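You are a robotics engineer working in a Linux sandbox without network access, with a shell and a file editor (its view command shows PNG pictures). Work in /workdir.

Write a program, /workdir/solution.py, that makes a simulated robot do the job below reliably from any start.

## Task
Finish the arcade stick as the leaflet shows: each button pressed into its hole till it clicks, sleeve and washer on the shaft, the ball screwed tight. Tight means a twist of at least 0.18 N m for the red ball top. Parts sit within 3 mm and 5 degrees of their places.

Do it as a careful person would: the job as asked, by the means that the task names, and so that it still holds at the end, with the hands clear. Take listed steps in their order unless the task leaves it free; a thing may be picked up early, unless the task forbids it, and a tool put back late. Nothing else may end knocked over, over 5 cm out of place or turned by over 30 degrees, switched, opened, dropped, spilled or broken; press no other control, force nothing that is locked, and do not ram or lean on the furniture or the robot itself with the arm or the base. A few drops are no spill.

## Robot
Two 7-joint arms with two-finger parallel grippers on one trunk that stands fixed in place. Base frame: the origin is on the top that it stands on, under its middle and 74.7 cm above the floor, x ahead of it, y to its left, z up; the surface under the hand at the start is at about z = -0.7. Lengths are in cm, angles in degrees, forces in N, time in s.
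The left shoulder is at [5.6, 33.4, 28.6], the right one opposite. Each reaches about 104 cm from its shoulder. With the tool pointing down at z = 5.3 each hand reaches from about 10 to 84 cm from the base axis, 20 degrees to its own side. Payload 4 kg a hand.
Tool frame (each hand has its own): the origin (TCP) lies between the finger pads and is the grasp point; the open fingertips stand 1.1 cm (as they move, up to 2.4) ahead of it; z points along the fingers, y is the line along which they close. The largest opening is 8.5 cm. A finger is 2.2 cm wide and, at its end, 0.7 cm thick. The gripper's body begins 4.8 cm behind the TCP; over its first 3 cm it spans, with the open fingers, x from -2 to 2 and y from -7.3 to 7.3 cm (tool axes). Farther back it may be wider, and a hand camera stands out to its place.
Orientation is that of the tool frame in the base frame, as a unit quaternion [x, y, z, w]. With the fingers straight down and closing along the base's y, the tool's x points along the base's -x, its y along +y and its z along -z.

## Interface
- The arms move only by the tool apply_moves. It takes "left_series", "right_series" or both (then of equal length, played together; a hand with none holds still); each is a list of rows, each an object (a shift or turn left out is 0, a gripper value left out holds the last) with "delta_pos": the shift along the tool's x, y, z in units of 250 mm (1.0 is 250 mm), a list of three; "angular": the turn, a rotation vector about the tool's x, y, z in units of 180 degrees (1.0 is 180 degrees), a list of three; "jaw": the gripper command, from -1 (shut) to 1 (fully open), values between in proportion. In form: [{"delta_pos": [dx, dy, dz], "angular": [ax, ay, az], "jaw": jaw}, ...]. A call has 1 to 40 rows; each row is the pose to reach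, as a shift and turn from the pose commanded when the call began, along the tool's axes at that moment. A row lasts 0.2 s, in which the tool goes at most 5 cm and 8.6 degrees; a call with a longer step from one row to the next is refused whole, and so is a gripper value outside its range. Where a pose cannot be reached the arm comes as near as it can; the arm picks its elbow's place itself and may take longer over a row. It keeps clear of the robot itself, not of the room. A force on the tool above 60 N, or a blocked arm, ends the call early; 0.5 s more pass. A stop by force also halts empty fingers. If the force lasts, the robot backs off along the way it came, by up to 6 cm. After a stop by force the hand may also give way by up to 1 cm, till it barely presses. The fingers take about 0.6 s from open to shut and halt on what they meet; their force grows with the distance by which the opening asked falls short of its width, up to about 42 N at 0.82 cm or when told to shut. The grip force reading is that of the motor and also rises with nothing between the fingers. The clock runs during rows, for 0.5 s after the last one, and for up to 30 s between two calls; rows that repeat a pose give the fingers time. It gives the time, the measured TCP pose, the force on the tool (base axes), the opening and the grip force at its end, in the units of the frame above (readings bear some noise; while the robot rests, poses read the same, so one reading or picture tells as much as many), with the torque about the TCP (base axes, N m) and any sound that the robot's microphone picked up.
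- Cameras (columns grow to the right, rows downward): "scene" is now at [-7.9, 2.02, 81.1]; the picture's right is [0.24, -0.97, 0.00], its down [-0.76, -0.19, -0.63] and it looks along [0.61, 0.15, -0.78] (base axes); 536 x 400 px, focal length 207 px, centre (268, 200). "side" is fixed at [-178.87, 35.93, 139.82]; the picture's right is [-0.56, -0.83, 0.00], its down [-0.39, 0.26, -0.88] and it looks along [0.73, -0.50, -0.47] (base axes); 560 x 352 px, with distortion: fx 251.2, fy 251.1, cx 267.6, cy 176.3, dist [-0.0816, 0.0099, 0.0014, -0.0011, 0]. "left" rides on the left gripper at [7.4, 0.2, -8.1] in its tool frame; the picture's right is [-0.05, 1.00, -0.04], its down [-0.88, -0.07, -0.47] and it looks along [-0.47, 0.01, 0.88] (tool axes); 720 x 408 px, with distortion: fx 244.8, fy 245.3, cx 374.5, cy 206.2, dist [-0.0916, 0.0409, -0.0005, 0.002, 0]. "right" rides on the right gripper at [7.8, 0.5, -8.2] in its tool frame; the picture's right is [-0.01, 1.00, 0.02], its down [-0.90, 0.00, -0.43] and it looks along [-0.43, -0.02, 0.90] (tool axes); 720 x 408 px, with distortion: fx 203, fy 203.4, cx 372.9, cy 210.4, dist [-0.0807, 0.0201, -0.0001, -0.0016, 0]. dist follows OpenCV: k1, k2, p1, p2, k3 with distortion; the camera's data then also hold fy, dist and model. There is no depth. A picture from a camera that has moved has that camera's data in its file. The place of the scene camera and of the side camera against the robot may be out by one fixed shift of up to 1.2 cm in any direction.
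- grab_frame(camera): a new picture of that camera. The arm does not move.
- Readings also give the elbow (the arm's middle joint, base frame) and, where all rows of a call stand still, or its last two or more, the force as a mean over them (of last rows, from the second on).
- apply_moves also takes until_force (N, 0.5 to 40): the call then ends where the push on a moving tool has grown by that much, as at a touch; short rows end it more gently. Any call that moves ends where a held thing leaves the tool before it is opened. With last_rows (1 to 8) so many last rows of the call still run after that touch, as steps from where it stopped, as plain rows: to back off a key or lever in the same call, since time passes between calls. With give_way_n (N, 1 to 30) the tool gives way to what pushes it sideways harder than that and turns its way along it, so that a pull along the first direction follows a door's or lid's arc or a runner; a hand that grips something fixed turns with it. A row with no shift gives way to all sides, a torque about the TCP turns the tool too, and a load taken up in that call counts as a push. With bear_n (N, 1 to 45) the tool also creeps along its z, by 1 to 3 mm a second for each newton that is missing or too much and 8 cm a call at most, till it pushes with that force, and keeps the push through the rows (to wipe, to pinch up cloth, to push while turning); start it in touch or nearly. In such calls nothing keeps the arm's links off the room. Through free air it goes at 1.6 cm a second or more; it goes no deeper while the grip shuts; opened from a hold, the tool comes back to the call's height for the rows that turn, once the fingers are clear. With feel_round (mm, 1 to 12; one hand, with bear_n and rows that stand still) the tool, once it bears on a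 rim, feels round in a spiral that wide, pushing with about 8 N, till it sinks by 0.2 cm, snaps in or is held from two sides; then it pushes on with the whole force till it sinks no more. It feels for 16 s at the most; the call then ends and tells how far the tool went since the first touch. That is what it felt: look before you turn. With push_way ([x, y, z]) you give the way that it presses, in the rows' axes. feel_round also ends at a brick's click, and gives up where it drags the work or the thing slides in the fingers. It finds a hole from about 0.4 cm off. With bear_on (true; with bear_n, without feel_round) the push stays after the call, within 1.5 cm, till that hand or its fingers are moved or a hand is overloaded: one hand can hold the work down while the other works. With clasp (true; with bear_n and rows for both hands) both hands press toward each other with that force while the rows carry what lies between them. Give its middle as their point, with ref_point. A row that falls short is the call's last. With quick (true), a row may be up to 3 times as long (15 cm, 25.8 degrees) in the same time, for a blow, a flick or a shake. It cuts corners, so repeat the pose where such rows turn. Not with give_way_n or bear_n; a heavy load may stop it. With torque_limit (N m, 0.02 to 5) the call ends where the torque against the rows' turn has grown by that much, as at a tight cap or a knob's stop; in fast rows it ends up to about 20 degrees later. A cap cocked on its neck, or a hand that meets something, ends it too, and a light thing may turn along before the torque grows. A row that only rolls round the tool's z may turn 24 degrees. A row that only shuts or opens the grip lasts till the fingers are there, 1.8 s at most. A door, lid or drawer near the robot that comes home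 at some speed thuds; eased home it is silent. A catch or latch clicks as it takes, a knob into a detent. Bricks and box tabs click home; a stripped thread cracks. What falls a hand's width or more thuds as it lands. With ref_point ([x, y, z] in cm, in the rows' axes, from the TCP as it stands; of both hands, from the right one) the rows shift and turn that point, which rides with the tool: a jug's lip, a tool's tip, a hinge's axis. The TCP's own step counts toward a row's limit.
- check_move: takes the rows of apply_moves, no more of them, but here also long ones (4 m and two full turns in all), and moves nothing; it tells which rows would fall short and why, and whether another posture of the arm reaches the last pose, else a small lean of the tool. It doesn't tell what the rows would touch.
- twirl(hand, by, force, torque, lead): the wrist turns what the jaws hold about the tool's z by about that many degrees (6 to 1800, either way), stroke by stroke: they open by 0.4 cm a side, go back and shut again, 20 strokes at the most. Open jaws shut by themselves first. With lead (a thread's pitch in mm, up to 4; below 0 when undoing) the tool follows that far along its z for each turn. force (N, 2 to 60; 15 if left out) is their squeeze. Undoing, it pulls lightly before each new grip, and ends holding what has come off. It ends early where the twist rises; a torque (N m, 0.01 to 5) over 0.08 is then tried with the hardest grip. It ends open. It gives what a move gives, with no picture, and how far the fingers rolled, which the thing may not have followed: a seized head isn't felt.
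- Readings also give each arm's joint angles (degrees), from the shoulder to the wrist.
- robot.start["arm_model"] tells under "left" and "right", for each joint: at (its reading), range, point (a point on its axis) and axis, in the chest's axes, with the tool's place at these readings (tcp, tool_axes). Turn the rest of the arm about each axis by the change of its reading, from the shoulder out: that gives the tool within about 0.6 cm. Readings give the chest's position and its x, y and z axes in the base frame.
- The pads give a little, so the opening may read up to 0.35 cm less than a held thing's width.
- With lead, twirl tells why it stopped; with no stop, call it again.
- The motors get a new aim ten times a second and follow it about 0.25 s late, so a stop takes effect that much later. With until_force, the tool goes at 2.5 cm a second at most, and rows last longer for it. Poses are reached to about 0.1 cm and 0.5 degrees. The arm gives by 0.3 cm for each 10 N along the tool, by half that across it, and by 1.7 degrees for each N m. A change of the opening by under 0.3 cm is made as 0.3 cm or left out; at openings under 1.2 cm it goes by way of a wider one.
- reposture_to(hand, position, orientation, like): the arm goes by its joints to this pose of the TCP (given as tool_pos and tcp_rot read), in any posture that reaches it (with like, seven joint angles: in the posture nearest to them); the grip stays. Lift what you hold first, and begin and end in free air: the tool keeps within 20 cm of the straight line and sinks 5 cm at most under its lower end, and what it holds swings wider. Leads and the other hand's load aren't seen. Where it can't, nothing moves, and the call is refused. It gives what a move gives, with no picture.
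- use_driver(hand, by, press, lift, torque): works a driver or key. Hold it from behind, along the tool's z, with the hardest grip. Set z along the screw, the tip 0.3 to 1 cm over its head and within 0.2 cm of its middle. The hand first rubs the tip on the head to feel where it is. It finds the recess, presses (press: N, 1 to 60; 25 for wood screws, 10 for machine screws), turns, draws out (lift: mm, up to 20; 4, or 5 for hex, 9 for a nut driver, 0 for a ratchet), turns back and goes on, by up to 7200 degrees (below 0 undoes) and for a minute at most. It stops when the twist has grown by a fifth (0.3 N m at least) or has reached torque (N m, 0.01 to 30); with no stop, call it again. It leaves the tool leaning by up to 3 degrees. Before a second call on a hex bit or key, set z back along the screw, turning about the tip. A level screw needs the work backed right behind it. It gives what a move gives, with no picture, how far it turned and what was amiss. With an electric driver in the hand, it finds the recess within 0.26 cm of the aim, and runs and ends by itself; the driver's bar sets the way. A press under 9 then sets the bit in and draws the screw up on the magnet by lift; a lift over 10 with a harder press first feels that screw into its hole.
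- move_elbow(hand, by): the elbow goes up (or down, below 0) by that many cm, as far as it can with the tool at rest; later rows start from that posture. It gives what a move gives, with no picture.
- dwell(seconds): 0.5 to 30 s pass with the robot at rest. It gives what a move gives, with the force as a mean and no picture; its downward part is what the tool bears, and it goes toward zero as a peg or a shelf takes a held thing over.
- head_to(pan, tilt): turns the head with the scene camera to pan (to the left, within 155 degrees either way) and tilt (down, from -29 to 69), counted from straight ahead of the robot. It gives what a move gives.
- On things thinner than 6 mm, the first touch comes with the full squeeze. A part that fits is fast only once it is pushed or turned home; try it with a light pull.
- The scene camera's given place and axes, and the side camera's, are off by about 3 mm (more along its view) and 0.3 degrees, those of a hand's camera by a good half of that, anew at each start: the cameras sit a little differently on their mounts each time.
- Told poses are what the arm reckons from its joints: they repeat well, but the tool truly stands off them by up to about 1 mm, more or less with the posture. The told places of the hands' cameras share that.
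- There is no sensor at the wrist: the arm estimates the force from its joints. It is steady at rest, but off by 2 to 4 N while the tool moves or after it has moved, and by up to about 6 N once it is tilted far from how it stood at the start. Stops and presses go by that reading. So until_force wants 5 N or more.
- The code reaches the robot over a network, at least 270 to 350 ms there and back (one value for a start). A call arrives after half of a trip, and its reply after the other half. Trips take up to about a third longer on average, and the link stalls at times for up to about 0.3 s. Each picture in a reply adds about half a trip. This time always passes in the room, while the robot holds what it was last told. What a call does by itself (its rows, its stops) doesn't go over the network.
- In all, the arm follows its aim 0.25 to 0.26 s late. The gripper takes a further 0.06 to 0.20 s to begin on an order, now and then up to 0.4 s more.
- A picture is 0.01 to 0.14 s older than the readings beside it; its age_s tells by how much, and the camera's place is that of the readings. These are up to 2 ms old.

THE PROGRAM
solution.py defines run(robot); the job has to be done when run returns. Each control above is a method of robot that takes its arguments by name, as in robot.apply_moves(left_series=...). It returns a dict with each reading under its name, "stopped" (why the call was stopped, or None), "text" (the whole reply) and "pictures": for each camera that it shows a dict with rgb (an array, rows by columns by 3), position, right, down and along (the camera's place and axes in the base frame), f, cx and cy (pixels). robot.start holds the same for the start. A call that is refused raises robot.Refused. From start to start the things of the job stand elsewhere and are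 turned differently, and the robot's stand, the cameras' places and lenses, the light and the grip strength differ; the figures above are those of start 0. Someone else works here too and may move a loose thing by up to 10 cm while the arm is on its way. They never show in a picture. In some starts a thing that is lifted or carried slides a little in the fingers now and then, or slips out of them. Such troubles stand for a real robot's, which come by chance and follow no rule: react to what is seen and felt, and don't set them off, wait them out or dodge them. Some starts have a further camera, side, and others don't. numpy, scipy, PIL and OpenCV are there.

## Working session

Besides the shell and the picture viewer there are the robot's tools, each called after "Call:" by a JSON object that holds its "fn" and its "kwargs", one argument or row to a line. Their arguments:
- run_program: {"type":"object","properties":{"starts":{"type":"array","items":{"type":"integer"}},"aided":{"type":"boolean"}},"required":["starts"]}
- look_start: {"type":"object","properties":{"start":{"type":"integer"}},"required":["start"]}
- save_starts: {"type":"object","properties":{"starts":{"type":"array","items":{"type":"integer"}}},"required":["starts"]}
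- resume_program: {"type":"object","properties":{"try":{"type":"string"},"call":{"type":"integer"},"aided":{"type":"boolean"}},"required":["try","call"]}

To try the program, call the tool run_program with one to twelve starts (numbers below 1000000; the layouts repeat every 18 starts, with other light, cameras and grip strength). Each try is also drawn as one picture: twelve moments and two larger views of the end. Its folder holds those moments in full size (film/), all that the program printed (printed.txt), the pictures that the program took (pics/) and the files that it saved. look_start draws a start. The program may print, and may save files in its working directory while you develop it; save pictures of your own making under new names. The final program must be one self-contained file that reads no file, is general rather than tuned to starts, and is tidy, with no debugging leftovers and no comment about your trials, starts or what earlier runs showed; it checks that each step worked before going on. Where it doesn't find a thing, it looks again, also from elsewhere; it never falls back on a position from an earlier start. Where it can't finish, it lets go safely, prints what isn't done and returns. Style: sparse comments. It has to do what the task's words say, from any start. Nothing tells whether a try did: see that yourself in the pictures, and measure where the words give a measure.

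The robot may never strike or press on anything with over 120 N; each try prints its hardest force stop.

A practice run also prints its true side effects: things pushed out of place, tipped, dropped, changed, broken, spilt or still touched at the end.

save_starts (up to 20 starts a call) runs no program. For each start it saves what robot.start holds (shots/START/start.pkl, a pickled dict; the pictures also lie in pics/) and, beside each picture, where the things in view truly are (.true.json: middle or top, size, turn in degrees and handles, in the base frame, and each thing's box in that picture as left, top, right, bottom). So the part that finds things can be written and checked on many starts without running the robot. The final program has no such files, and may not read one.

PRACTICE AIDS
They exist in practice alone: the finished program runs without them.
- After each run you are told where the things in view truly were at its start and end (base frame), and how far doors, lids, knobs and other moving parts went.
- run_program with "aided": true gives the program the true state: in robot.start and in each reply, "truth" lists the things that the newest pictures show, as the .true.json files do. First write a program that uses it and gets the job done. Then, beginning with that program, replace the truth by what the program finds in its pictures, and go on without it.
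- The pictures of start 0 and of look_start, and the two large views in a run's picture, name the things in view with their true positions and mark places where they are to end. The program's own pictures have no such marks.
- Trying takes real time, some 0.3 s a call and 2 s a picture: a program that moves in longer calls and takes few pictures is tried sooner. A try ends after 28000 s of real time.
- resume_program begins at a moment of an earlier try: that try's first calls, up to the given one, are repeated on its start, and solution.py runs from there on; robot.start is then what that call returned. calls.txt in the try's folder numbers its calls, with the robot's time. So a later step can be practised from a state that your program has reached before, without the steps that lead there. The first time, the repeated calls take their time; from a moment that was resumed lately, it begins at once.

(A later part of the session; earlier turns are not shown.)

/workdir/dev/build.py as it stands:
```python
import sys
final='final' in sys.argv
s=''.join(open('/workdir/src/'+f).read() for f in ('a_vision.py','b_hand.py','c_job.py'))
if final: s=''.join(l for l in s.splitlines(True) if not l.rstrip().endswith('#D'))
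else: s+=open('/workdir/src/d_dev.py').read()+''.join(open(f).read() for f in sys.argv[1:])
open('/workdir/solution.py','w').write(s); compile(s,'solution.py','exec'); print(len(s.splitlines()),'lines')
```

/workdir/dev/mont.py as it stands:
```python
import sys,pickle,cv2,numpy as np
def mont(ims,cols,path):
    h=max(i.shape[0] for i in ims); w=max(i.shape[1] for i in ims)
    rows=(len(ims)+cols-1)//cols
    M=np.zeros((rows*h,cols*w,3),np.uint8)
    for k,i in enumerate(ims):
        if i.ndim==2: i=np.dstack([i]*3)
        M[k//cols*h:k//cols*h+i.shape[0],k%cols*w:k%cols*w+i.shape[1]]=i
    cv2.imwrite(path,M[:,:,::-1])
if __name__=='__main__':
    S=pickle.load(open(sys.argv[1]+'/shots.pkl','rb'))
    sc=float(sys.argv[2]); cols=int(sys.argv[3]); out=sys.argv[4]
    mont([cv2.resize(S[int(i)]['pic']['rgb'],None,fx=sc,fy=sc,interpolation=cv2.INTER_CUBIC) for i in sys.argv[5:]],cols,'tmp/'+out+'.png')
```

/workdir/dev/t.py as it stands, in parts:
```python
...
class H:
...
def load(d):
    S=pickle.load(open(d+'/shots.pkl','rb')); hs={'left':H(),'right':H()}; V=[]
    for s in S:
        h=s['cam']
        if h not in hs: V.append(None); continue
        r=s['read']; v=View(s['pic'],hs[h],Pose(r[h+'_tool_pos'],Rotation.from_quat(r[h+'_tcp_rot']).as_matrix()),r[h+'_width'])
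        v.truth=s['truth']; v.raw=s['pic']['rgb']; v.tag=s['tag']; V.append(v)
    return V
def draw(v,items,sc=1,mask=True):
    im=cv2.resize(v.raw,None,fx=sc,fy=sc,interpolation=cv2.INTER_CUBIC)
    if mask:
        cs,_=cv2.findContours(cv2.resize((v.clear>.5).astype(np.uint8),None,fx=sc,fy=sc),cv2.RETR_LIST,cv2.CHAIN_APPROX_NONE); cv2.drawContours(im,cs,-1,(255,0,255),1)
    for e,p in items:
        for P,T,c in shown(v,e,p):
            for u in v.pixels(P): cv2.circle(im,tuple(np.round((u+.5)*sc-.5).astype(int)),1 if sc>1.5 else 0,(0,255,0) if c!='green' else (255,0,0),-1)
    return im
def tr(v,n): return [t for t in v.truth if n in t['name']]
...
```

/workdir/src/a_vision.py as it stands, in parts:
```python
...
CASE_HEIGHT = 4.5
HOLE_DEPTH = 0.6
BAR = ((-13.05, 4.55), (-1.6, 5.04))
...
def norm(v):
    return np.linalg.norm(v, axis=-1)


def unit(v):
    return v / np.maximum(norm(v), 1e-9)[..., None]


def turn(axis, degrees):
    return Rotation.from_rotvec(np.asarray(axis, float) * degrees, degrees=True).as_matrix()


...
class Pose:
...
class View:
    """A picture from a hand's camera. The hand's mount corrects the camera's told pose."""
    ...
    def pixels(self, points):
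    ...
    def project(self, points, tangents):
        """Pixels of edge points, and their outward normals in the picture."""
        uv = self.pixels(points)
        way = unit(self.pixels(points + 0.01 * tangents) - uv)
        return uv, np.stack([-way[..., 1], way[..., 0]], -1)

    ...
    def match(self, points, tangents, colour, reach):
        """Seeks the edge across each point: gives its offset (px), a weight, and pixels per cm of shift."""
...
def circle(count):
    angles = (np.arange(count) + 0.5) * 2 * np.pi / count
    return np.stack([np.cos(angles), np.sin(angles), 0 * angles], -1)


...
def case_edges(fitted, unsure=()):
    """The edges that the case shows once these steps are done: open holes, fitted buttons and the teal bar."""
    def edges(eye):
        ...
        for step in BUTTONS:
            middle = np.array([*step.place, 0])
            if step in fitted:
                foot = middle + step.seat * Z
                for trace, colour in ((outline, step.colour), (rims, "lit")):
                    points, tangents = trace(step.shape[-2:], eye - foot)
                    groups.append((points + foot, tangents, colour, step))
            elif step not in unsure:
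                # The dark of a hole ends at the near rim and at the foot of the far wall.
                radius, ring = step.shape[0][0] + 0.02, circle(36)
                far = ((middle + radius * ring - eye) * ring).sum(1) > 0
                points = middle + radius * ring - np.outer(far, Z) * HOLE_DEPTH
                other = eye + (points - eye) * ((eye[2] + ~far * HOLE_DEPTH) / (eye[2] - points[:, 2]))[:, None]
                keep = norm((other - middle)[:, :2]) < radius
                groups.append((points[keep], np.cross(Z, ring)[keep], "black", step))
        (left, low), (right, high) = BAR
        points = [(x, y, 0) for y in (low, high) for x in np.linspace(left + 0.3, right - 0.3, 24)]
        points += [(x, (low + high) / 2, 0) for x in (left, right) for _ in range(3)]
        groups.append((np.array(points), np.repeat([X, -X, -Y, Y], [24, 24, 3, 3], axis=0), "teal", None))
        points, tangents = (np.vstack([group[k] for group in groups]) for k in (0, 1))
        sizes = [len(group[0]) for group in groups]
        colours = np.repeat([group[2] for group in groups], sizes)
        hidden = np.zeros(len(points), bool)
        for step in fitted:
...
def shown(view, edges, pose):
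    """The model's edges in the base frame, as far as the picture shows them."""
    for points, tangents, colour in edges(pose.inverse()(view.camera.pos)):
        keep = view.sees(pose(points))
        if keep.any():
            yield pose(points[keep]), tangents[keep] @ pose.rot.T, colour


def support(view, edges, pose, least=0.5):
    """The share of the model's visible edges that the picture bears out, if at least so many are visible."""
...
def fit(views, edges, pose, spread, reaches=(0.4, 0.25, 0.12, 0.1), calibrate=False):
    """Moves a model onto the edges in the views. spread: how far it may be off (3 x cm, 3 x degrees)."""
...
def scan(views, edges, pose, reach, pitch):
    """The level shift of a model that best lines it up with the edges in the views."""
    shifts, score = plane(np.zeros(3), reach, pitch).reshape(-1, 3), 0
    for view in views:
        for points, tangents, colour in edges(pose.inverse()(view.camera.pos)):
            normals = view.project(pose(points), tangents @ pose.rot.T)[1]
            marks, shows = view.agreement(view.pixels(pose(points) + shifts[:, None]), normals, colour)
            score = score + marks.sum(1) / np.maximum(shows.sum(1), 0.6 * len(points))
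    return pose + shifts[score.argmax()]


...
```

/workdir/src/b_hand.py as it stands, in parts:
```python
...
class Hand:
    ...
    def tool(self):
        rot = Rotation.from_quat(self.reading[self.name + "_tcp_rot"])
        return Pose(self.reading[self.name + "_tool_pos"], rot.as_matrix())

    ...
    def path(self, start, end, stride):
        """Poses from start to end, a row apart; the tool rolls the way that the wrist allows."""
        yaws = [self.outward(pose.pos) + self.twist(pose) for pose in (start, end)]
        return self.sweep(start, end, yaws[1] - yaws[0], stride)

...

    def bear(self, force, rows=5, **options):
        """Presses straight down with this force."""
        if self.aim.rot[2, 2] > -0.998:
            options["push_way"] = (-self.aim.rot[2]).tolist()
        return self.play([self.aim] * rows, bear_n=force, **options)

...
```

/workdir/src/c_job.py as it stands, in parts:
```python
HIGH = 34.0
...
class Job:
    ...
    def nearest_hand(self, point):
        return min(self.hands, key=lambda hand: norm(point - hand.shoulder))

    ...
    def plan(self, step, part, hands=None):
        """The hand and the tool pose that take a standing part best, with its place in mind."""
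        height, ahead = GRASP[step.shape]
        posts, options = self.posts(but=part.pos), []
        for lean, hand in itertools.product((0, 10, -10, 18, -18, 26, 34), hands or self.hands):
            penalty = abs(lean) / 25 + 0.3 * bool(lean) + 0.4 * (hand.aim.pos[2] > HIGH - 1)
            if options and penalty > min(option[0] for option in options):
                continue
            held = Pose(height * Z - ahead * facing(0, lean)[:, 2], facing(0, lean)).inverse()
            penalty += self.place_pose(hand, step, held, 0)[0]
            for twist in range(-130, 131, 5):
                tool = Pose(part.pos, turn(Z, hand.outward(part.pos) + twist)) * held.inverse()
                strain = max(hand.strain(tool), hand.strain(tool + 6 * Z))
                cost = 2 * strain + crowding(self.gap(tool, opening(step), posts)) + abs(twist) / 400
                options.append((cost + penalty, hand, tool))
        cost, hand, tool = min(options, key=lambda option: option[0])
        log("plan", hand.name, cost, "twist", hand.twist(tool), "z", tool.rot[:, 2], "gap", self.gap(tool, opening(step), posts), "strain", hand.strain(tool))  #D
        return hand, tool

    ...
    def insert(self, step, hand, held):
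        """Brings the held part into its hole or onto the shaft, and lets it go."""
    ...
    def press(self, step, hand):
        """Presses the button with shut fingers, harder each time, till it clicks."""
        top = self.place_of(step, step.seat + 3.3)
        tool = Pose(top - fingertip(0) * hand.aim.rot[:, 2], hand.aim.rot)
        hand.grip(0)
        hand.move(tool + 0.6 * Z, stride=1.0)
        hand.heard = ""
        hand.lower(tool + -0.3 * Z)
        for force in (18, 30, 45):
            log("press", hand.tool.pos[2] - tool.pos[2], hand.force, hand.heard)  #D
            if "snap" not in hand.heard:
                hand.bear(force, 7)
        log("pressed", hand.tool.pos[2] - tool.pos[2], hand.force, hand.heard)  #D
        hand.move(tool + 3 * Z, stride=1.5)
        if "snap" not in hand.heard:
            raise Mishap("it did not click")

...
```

```bash
cd /workdir; cat >> dev/t.py <<'E'
def recs(d):
    R={}
    with open(d+'/views.pkl','rb') as f:
        while True:
            try: r=pickle.load(f); r['dir']=d; R[r['n']]=r
            except EOFError: return R
def view(r,off=0):
    h=H(); h.mount=Pose(*r['mount']); raw=cv2.imread('%s/pics/%03d_%s.png'%(r['dir'],r['n']+off,r['hand']))[:,:,::-1].copy()
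    v=View(dict(r['pic'],rgb=raw),h,Pose(*r['tool']),r['width']); v.raw=raw; v.truth=r['truth']; v.case=r['case'] and Pose(*r['case']); v.done=r['done']; v.width=r['width']
    return v
def marks(v,items,sc=2):
    im=draw(v,[],sc)
    for e,p in items:
        for P,T,c in shown(v,e,p):
            o,w,rate=v.match(P,T,c,.15); uv,n=v.project(P,T)
            for u,k,oo,ww in zip(uv,n,o,w):
                f=lambda x:tuple(np.round((x+.5)*sc-.5).astype(int))
                if ww>0: cv2.line(im,f(u),f(u+k*oo),(255,0,0),1)
                cv2.circle(im,f(u),0 if sc<4 else 1,(0,255,0) if ww>0 else (0,0,255),-1)
    return im
E
ls runs/010_start4/pics | tail -32 | head -8; cat > tmp/t8.py <<'E'
import sys; sys.path.insert(0,'dev')
from t import *
R=recs('runs/010_start4'); vs=[view(R[n]) for n in (29,31,33)]
for v in vs: v.hand=vs[0].hand
E=case_edges([]); q=fit(vs,E,vs[0].case,(1,1,1,0,0,5),(.7,.5,.3,.15,.1,.1),True)
v=vs[0]; u=(v.pixels(q([5,0,0]))*6).astype(int)
mont([marks(v,[(E,q)],6)[max(u[1]-450,0):u[1]+450,u[0]-600:u[0]+600]],1,'tmp/a.png')
E
python3 tmp/t8.py
```

```text
045_left.json
045_left.png
049_left.json
049_left.png
052_left.json
052_left.png
055_left.json
055_left.png[ WARN:0@0.189] global loadsave.cpp:275 findDecoder imread_('runs/010_start4/pics/029_left.png'): can't open/read file: check file path/integrity
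Traceback (most recent call last):
  File "/workdir/tmp/t8.py", line 3, in <module>
    R=recs('runs/010_start4'); vs=[view(R[n]) for n in (29,31,33)]
                                   ~~~~^^^^^^
  File "/workdir/dev/t.py", line 45, in view
    h=H(); h.mount=Pose(*r['mount']); raw=cv2.imread('%s/pics/%03d_%s.png'%(r['dir'],r['n']+off,r['hand']))[:,:,::-1].copy()
                                          ~~~~~~~~~~~~~~~~~~~~~~~~~~~~~~~~~~~~~~~~~~~~~~~~~~~~~~~~~~~~~~~~~^^^^^^^^^^
TypeError: 'NoneType' object is not subscriptable
```

View /workdir/tmp/a.png

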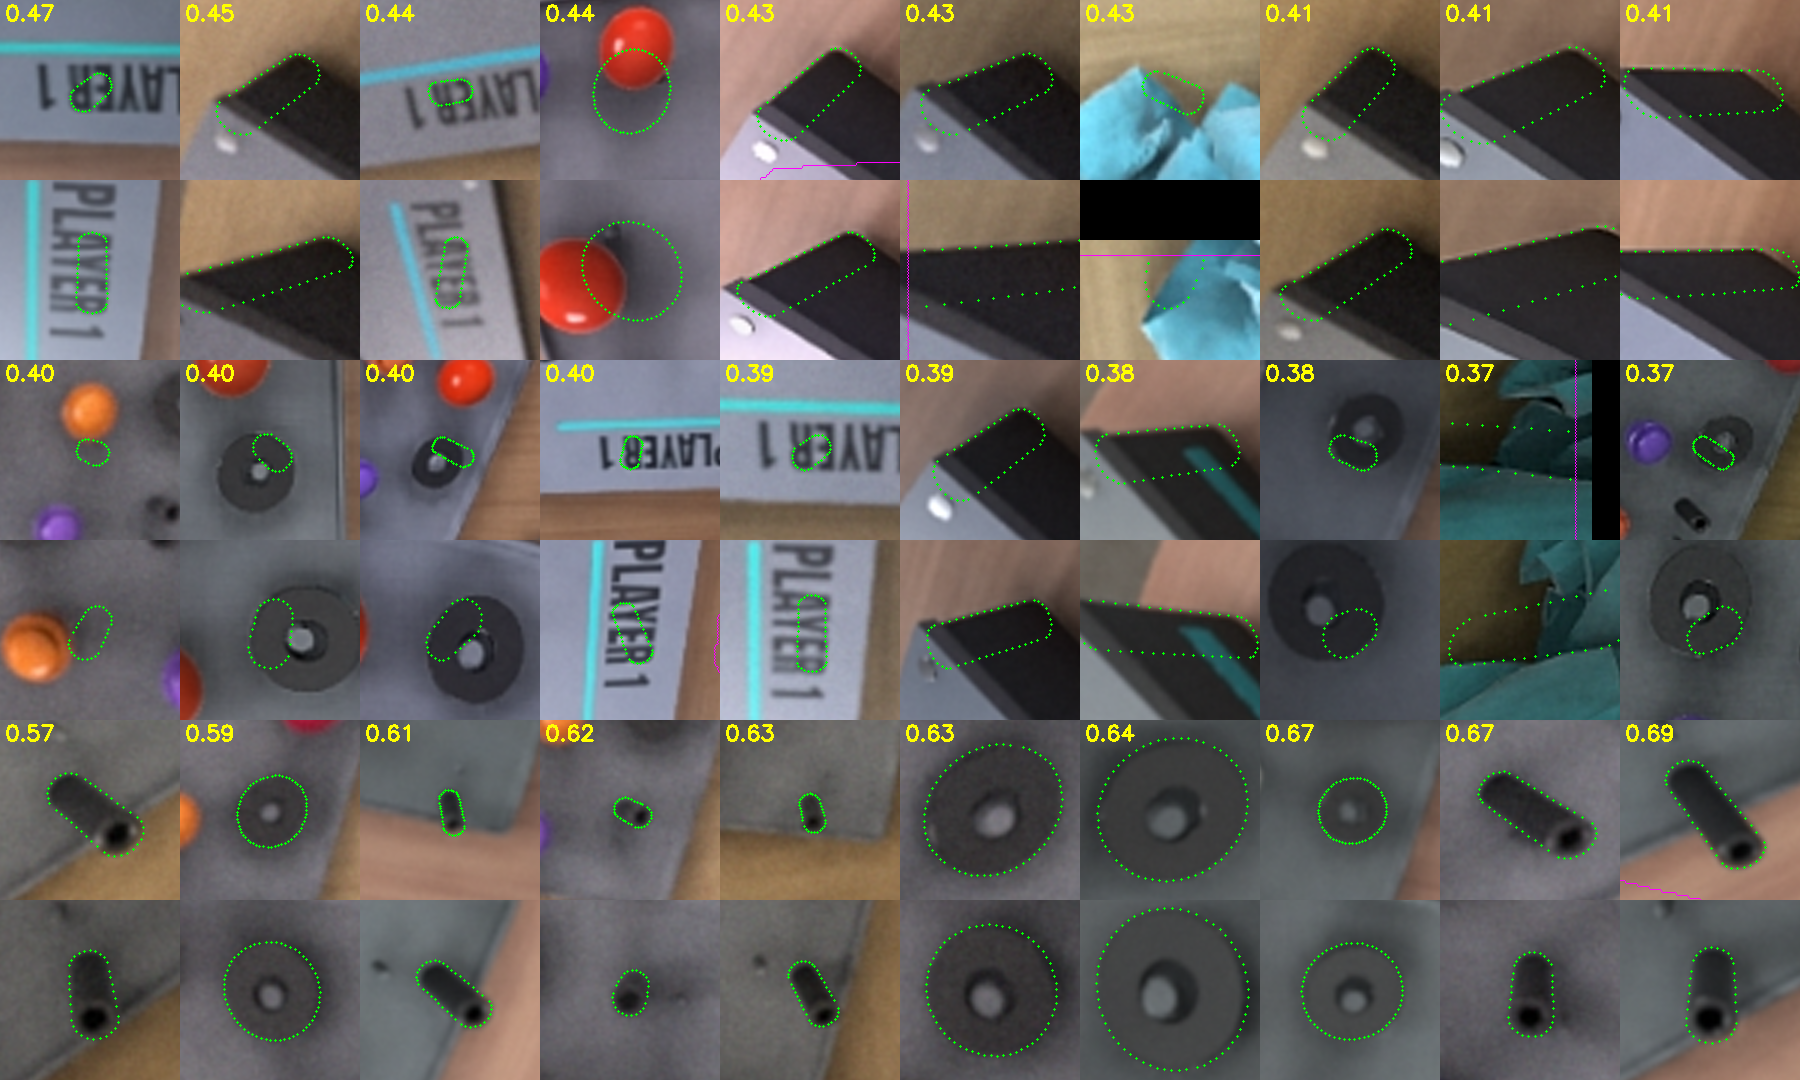

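```bash
cd /workdir; python3 - <<'E'
p='dev/t.py'; s=open(p).read()
s=s.replace("    R={}\n","    R={}; F=sorted([f for f in glob.glob(d+'/pics/*.png') if '/000_' not in f],key=lambda f:int(f.split('/')[-1].split('_')[0]))\n").replace("r['dir']=d;","r['file']=F[len(R)] if len(R)<len(F) else None;").replace("'%s/pics/%03d_%s.png'%(r['dir'],r['n']+off,r['hand'])","r['file']")
open(p,'w').write(s)
E
ls runs/010_start4/pics/*.png | xargs -n1 basename | tr '\n' ' '; python3 tmp/t8.py && echo ok
```

```text
000_left.png 000_right.png 000_scene.png 000_side.png 010_left.png 013_left.png 015_left.png 018_left.png 022_right.png 025_right.png 027_right.png 030_right.png 033_right.png 035_right.png 040_left.png 043_left.png 045_left.png 049_left.png 052_left.png 055_left.png 057_left.png 061_left.png 064_left.png 067_left.png 069_left.png 073_left.png 075_left.png 078_left.png 080_left.png 084_left.png 085_left.png 087_left.png ok
```

View /workdir/tmp/a.png

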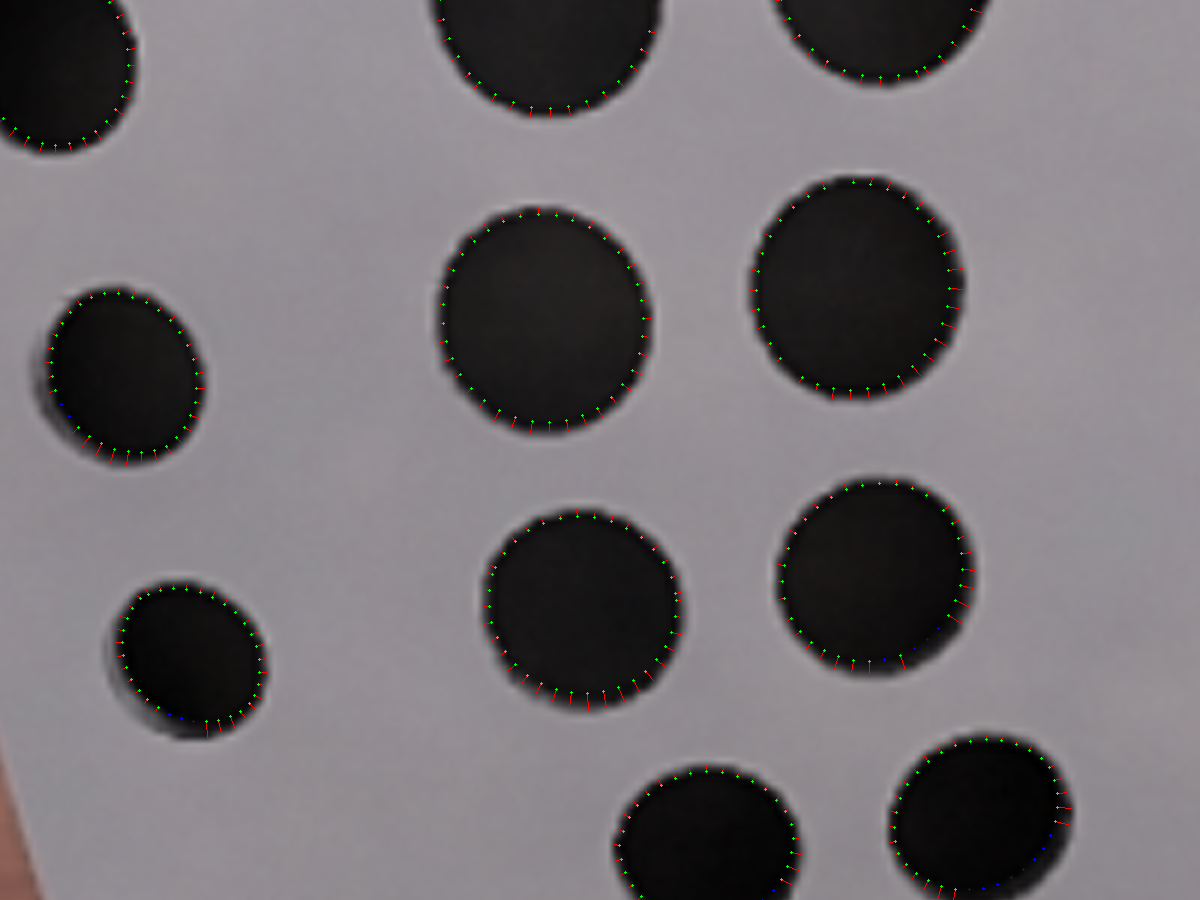

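```bash
cd /workdir; python3 - <<'E'
p='src/a_vision.py'; s=open(p).read()
a=s.index("                # The dark of a hole"); b=s.index("        (left, low), (right, high) = BAR")
s=s[:a]+'''                # Only a hole's near rim is sharp in any light; the far wall may be bright or dark.
                radius, ring = step.shape[1][0] + HOLE_PLAY, circle(48)
                near = (unit(eye - middle - radius * ring) * ring).sum(1) > -0.04
                groups.append((middle + radius * ring[near], np.cross(Z, ring[near]), "black", step))
'''+s[b:]
s=s.replace("HOLE_DEPTH = 0.6","HOLE_PLAY = 0.04").replace("np.maximum(shows.sum(1), 0.6 * len(points))","np.maximum(shows.sum(1), 0.6 * len(points) + 1e-9)")
open(p,'w').write(s)
E
cat > tmp/t2.py <<'E'
import sys; sys.path.insert(0,'dev')
from t import *
sets=[]
for d in sorted(glob.glob('runs/009_*')):
    V=load(d)
    for idx in((4,5,6),(11,12,13)):
        if '19' in d and idx[0]==4: continue
        sets.append((d,[V[i] for i in idx]))
for d in sorted(glob.glob('runs/010_*')):
    R=recs(d); vs=[view(R[n]) for n in (29,31,33)]
    for v in vs: v.hand=vs[0].hand
    sets.append((d,vs))
A=[]
for d,vs in sets:
    E=case_edges([]); T=tr(vs[0],'case')[0]; p=Pose(T['centre'],turn(Z,T['yaw']))+.1*Z
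    q=fit(vs,E,p,(1,1,1,0,0,5),(.7,.5,.3,.15,.1,.1),calibrate=True); out=[]
    for v in vs:
        q1=fit([v],E,q,(1,1,0,0,0,5),(.1,.1))
        for P,T,c in shown(v,E,q1):
            o,w,rate=v.match(P,T,c,.15)
            if c=='black': out+=[np.median(o),np.median(norm(rate)),norm(q1.pos-q.pos),support(v,E,q)]
    print(d[5:],q.pos-p.pos,np.array(out)); A.append(q.pos-p.pos)
print(np.mean(A,0),np.std(A,0))
E
python3 tmp/t2.py
```

```text
009_start10 [-0.01 -0.03 -0.34] [-0.64 16.23  0.01  0.83 -0.8  19.5   0.    0.79 -0.75 13.63  0.01  0.78]
009_start10 [ 0.   -0.   -0.02] [-0.42  8.89  0.01  0.89 -0.5  10.63  0.01  0.87 -0.35  8.48  0.02  0.88]
009_start11 [0.08 0.07 0.15] [-0.55  9.95  0.01  0.83 -0.61 11.8   0.01  0.8  -0.52 10.24  0.01  0.82]
009_start11 [ 0.04  0.08 -0.28] [-0.53  8.53  0.01  0.8  -0.48 11.88  0.02  0.82 -0.65 10.06  0.01  0.8 ]
009_start17 [-0.02 -0.06 -0.01] [-0.4   9.18  0.01  0.89 -0.48 10.66  0.02  0.9  -0.36  9.64  0.02  0.89]
009_start17 [-0.03 -0.12  0.29] [-0.42  9.84  0.02  0.91 -0.4  13.93  0.01  0.91 -0.33 12.06  0.    0.94]
009_start18 [ 0.01 -0.02 -0.11] [-0.64  8.77  0.02  0.75 -0.65 10.16  0.01  0.75 -0.63  8.71  0.02  0.72]
009_start18 [ 0.04 -0.03  0.21] [-0.52  9.77  0.    0.84 -0.42 13.22  0.01  0.87 -0.56 11.05  0.    0.85]
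009_start19 [-0.1   0.03 -0.06] [-0.53  8.95  0.01  0.81 -0.66 15.2   0.    0.8  -0.49 10.95  0.02  0.84]
009_start20 [ 0.01 -0.    0.1 ] [-0.78 13.95  0.    0.75 -0.85 15.69  0.01  0.74 -0.69 14.16  0.01  0.77]
009_start20 [0.03 0.   0.13] [-0.34  7.28  0.    0.91 -0.32 10.32  0.01  0.89 -0.39  8.58  0.01  0.91]
009_start21 [-0.07  0.08 -0.05] [-0.49  9.19  0.    0.86 -0.54 13.74  0.01  0.83 -0.51 11.21  0.01  0.87]
009_start21 [-0.02  0.07 -0.02] [-0.5   9.46  0.03  0.79 -0.64 14.09  0.01  0.83 -0.58 10.07  0.01  0.81]
009_start24 [ 0.04 -0.11  0.18] [-0.52 10.23  0.01  0.85 -0.53 11.93  0.01  0.84 -0.49  8.1   0.01  0.83]
009_start24 [-0.03 -0.02  0.03] [-0.28  8.48  0.    0.94 -0.42  9.79  0.01  0.88 -0.26  7.88  0.    0.94]
009_start25 [ 0.   -0.01  0.25] [-0.42  9.82  0.01  0.89 -0.55 11.83  0.01  0.85 -0.39 10.13  0.01  0.89]
009_start25 [-0.03 -0.01 -0.09] [-0.42  9.1   0.01  0.89 -0.33 12.64  0.01  0.92 -0.38 10.96  0.01  0.92]
009_start26 [ 0.08 -0.1  -0.3 ] [-0.32  9.73  0.01  0.92 -0.47 11.25  0.02  0.9  -0.33  9.67  0.01  0.92]
009_start26 [ 0.03 -0.08 -0.29] [-0.48  8.35  0.01  0.82 -0.5  11.16  0.02  0.8  -0.6   9.33  0.01  0.81]
009_start5 [ 0.02 -0.04  0.03] [-0.43  9.59  0.01  0.88 -0.49 14.38  0.    0.89 -0.43  9.98  0.    0.89]
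009_start5 [ 0.04 -0.06 -0.03] [-0.45 10.69  0.01  0.88 -0.51 12.8   0.    0.85 -0.54  8.71  0.01  0.85]
009_start9 [ 0.05 -0.02 -0.05] [-0.43 10.16  0.    0.9  -0.48 11.54  0.01  0.89 -0.34  9.99  0.01  0.9 ]
009_start9 [ 0.02 -0.06 -0.17] [-0.5  11.29  0.01  0.87 -0.44 15.47  0.01  0.88 -0.49 13.27  0.    0.89]
010_start4 [-0.02  0.01 -0.05] [-0.4  12.34  0.01  0.91 -0.49  9.86  0.01  0.87 -0.55 13.47  0.    0.86]
010_start9 [ 0.05 -0.03 -0.04] [-0.43  9.84  0.01  0.88 -0.36 10.04  0.02  0.88 -0.5  10.85  0.01  0.88]
[ 0.01 -0.02 -0.02] [0.04 0.05 0.17]
```

```bash
cd /workdir; sed -i '/^HOLE_PLAY/d; s/step.shape\[1\]\[0\] + HOLE_PLAY/step.shape[1][0]/' src/a_vision.py; python3 dev/build.py
```

```text
1086 lines
```

Call:
{"fn": "run_program", "kwargs": {
  "starts": [4],
  "aided": true
}}

```text
start 4: the program ran to its end; ended at 842 s after 368 calls; force stops 0; side effects: none; picture: runs/011_start4/film.png
truly, at the start (base frame, cm): arcade stick case middle [54.5, -7.9, 4.1], turned -123.0 degrees; shaft sleeve middle [70.7, -31.6, 1.9], turned 163.0 degrees; dust washer middle [74.1, -24.3, 1.1], turned -57.0 degrees; large red button middle [31.2, -4.4, 1.8], turned -77.0 degrees; large yellow button middle [27.6, 8.8, 1.8], turned 146.0 degrees; large green button middle [34.2, 13.2, 1.8], turned -101.0 degrees; large blue button middle [25.2, 3.1, 1.8], turned 166.0 degrees; large white button middle [37.9, 8.6, 1.8], turned 66.0 degrees; large red button middle [33.6, 2.1, 1.8], turned 156.0 degrees; large yellow button middle [48.6, 17.7, 1.3], turned 173.0 degrees; large green button middle [37.8, 18.0, 1.8], turned 119.0 degrees; small orange button middle [73.0, -14.4, 1.8], turned 33.0 degrees; small purple button middle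 [67.3, -17.9, 1.8], turned 80.0 degrees; small white button middle [65.4, -24.3, 1.8], turned -69.0 degrees; red ball top middle [76.2, -17.5, 1.8], turned 2.0 degrees; arcade stick leaflet middle [33.8, -30.9, 12.9], turned 147.0 degrees
truly, at the end (base frame, cm): arcade stick case middle [54.5, -7.9, 4.1], turned -123.0 degrees; shaft sleeve middle [58.0, 0.8, 5.9], turned -169.0 degrees; dust washer middle [58.0, 0.7, 4.3], turned -30.0 degrees; large red button middle [54.5, -6.5, 3.9], turned -95.0 degrees; large yellow button middle [47.7, -11.6, 3.9], turned 103.0 degrees; large green button middle [51.3, -13.9, 3.9], turned -130.0 degrees; large blue button middle [48.6, -16.9, 3.9], turned 127.0 degrees; large white button middle [50.9, -4.1, 3.9], turned 9.0 degrees; large red button middle [49.9, -8.2, 3.9], turned -141.0 degrees; large yellow button middle [53.5, -10.6, 3.9], turned 175.0 degrees; large green button middle [45.0, -14.6, 3.9], turned 68.0 degrees; small orange button middle [58.3, -13.7, 3.9], turned 68.0 degrees; small purple button middle [56.2, -17.1, 3.9], turned 86.0 degrees; small white button middle [54.0, -20.4, 3.9], turned -51.0 degrees; red ball top middle [58.0, 0.8, 9.2], turned -59.0 degrees; arcade stick leaflet middle [33.8, -30.9, 12.9], turned 147.0 degrees
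done 14 sim 842 real 900 cpu 50 calls 368
```

```bash
cd /workdir; grep -v "stock\|candidates\|above" runs/011_start4/log.txt | sed 's/size.*//' | cut -c1-170 | awk 'NR<36 || /sleeve/{f=(NR>=36)||f} NR<36||f'; grep -h "pressed\|blocked\|EVENT" runs/011_start4/log.txt | cut -c1-100
```

```text
9 23s seek_case [54.68 -7.94 4.15] 0.98
25 68s calibrate [54.48 -7.86 4.11] [0.98 0.95 0.95] [-0.02 0.13 0.06] [-0.03 0.05 0.02]
27 71s track_case [-0.04 0.02 0.00] 0.09 0.89
28 76s touch 4.19
29 78s touch 4.19 0.08
42 108s calibrate [54.38 -7.93 4.00] [0.97 0.98 0.94] [-0.01 0.02 0.00] [0.18 -0.01 0.00]
44 111s track_case [-0.01 -0.01 0.00] 0.06 0.74
45 115s touch 4.15
46 117s touch 4.15 0.15
52 124s ===== small orange button
52 124s plan right 0.78 twist -30.12 z [0.17 -0.04 -0.98] gap 0.85 strain 0.00
54 129s plan right 0.77 twist -30.12 z [0.17 -0.04 -0.98] gap 0.96 strain 0.00
56 133s near [72.86 -14.40 0.25] [-0.01 0.00 -0.08] [0.98 0.79] TRUTH-est [0.14 -0.00 -0.10] 
56 133s is_kind 1.77 [0.54 0.51]
60 138s held [-0.36 0.00 3.88] seen [0.03 -0.01 0.00] 0.79 TRUTH-est [0.10 -0.10 0.11] 
63 143s held [-0.36 0.00 3.88] seen [0.09 -0.03 0.02] 0.83 TRUTH-est [0.19 0.00 0.09] 
63 143s track_case [0.00 0.03 -0.00] 0.05 0.85
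68 150s seen_at 0.86 [0.00 -0.01 0.20] TRUTH-est [0.09 0.04 0.20] 
71 156s press 0.22 [-1.20 0.00 6.70] 
72 158s press 0.18 [-5.70 -1.60 17.40] 
73 160s press 0.12 [-9.90 -3.70 30.20] 
74 162s pressed 0.02 [-16.20 -5.80 44.00] snap
75 164s ===== small purple button
75 164s plan right 0.03 twist 0.00 z [0.00 0.00 -1.00] gap 3.81 strain 0.00
78 168s plan right 0.03 twist 0.00 z [0.00 0.00 -1.00] gap 2.27 strain 0.00
80 171s near [67.19 -17.90 0.16] [-0.04 -0.01 -0.16] [0.89 0.82] TRUTH-est [0.11 0.00 -0.01] 
80 171s is_kind 1.71 [0.91 0.56]
84 176s held [0.02 0.00 3.79] seen [0.00 -0.01 0.00] 0.79 TRUTH-est [0.12 -0.02 0.05] 
87 181s held [0.02 0.00 3.79] seen [-0.00 -0.00 0.00] 0.76 TRUTH-est [0.13 0.05 -0.04] 
87 181s track_case [-0.01 -0.02 0.00] -0.12 0.90
92 188s seen_at 0.88 [0.00 -0.01 0.17] TRUTH-est [0.11 0.02 0.20] 
95 194s press 0.15 [-0.80 2.40 0.30] 
96 196s press 0.12 [-5.10 0.80 17.10] 
97 198s press 0.00 [-10.40 -1.20 29.40] snap
97 198s pressed 0.00 [-10.40 -1.20 29.40] snap
304 547s ===== sleeve
304 547s plan right 0.00 twist 0.00 z [0.00 0.00 -1.00] gap 3.83 strain 0.00
307 554s plan right 0.00 twist 0.00 z [0.00 0.00 -1.00] gap 3.87 strain 0.00
309 556s near [70.65 -31.61 0.17] [0.01 0.02 0.07] [0.80 0.76] TRUTH-est [0.05 0.01 0.03] 
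309 556s is_kind 1.56 []
313 561s held [0.01 0.00 4.02] seen [-0.00 -0.01 0.00] 0.55 TRUTH-est [0.03 -0.08 0.01] 
316 568s held [0.01 0.00 4.02] seen [-0.02 -0.04 0.00] 0.61 TRUTH-est [0.04 -0.03 -0.02] 
316 568s track_case [-0.03 0.05 -0.00] 0.01 0.73
321 579s seen_at 0.67 [-0.01 0.01 0.09] TRUTH-est [0.10 0.05 0.05] 
321 579s ===== washer
321 579s plan right 0.46 twist 0.00 z [0.00 0.00 -1.00] gap 1.87 strain 0.23
323 586s plan right 0.51 twist 0.00 z [0.00 0.00 -1.00] gap 1.63 strain 0.25
325 588s near [73.94 -24.31 0.91] [0.01 -0.00 0.04] [0.96 0.93] TRUTH-est [0.16 0.01 0.04] 
325 588s is_kind 1.89 []
329 594s held [0.01 0.00 1.85] seen [-0.03 0.01 0.00] 0.89 TRUTH-est [0.16 0.03 -0.04] 
332 600s held [0.01 0.00 1.85] seen [-0.04 -0.04 0.00] 0.76 TRUTH-est [0.16 -0.08 -0.09] 
332 600s track_case [-0.03 -0.02 0.00] 0.01 0.69
337 610s seen_at 0.76 [0.00 -0.02 0.11] TRUTH-est [0.03 0.07 0.00] 
337 610s ===== ball top
337 610s plan right 0.75 twist 0.00 z [0.17 0.04 -0.98] gap 8.83 strain 0.03
340 615s plan right 0.75 twist 0.00 z [0.17 0.04 -0.98] gap 8.83 strain 0.03
342 617s near [76.05 -17.56 0.11] [0.00 -0.01 0.05] [0.91 0.91] TRUTH-est [0.15 0.06 0.04] 
342 617s is_kind 1.81 [1.50 0.50]
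346 622s held [-0.24 0.00 2.72] seen [0.04 0.03 0.01] 0.83 TRUTH-est [0.17 -0.05 0.06] 
349 629s held [-0.24 0.00 2.72] seen [0.03 -0.00 0.01] 0.81 TRUTH-est [0.14 0.03 0.02] 
349 629s track_case [-0.01 0.03 0.00] -0.15 0.72
352 635s ball rests 4.09
356 642s seen_at 0.91 [0.01 0.01 0.51] TRUTH-est [0.11 0.05 0.60] 
361 702s twirl 720.00 [0.06 -0.05 -0.14] None snap
362 762s twirl 1440.00 [0.00 -0.07 -0.22] None snap
363 829s twirl 2121.00 [0.16 0.01 -0.28] the twist at the wrist rose to the torque asked for snap
365 831s seen_at 0.89 [0.02 0.01 0.06] TRUTH-est [0.11 0.05 0.00] 
74 162s pressed 0.02 [-16.20 -5.80 44.00] snap
97 198s pressed 0.00 [-10.40 -1.20 29.40] snap
120 238s pressed 0.01 [-8.00 -1.20 30.00] snap
143 277s pressed 0.01 [-11.10 -7.40 30.10] snap
165 314s pressed 0.00 [-5.20 -6.60 18.40] snap
188 353s pressed 0.02 [-6.90 -3.40 28.90] snap
211 391s pressed 0.03 [-6.50 -3.20 28.90] snap
234 434s pressed 0.01 [-7.90 -4.50 29.80] snap
258 472s pressed 0.01 [-14.70 -6.50 46.60] snap
280 508s pressed 0.02 [-4.20 -2.90 16.00] snap
303 546s pressed 0.09 [-7.10 -4.20 29.20] snap
```

View /workdir/runs/011_start4/film.png

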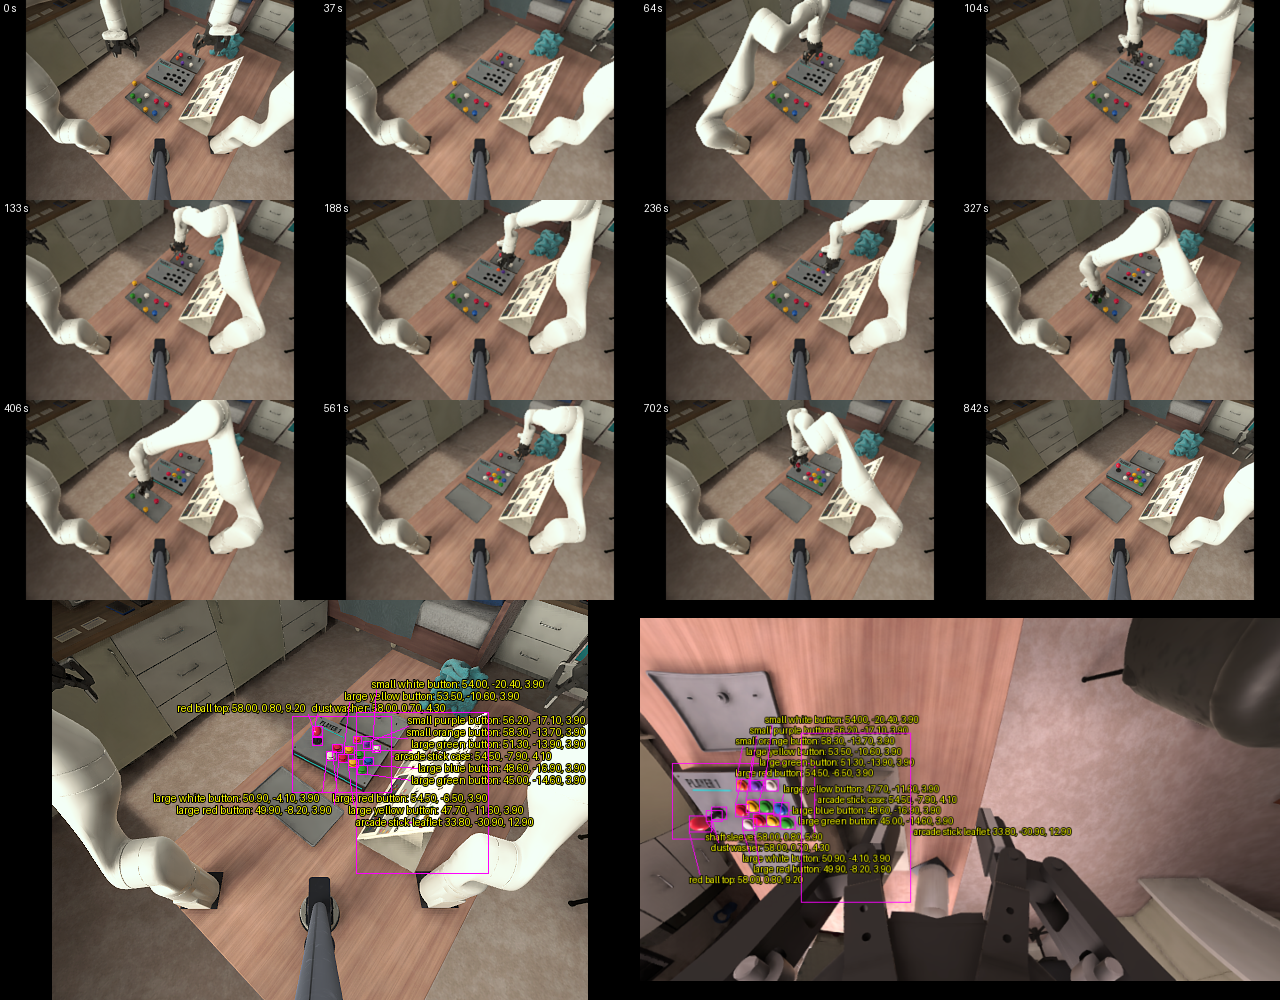

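```bash
cd /workdir; sed -n '/^7[0-5] /p' runs/011_start4/moves.txt | cut -c1-190; python3 - <<'E'
p='src/c_job.py'; s=open(p).read()
s=s.replace("0.4 * (hand.aim.pos[2] > HIGH - 1)","0.6 * (hand is not self.nearest_hand(part.pos))")
s=s.replace('''            if "snap" not in hand.heard:
                hand.bear(force, 7)
''','''            if "snap" not in hand.heard or hand.tool.pos[2] > tool.pos[2] + 0.06:
                hand.bear(force, 7, 0.025 * hand.force * (1, 1, 0))
''').replace("for force in (18, 30, 45):","for force in (20, 32, 45, 45):")
open(p,'w').write(s)
p='src/b_hand.py'; s=open(p).read()
s=s.replace("def bear(self, force, rows=5, **options):","def bear(self, force, rows=5, shift=0, **options):").replace("[self.aim] * rows, bear_n","[self.aim + shift] * rows, bear_n")
open(p,'w').write(s)
E
python3 dev/build.py
```

```text
70 153.90 r apply 2 [57.84 -13.84 8.40] yaw 21 F [-0.50 -0.60 0.30] w 0.00 [16 40 -5 93 5 35 -3]    
71 155.70 r apply 5 [57.84 -13.81 7.99] yaw 21 F [-1.20 0.00 6.70] w 0.00 [16 40 -5 94 5 34 -3] {'until_force': 7}   
72 158.00 r apply 7 [57.86 -13.79 7.95] yaw 21 F [-5.70 -1.60 17.40] w 0.00 [16 40 -4 94 5 34 -3] {'bear_n': 18, 'push_way': [-0.1766152622305814, -0.0004617105075117844, 0.984279856529956]}
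73 160.20 r apply 7 [57.85 -13.78 7.89] yaw 21 F [-9.90 -3.70 30.20] w 0.00 [17 40 -4 94 5 34 -3] {'bear_n': 30, 'push_way': [-0.1766152622305814, -0.0004617105075117844, 0.984279856529956]}
74 162.50 r apply 7 [57.77 -13.80 7.79] yaw 21 F [-16.20 -5.80 44.00] w 0.00 [17 40 -4 94 5 33 -3] {'bear_n': 45, 'push_way': [-0.1766152622305814, -0.0004617105075117844, 0.984279856529956]
75 163.80 r apply 2 [57.79 -13.79 8.12] yaw 21 F [1.00 -0.10 -1.30] w 0.00 [16 40 -5 94 5 35 -3]    
1086 lines
```

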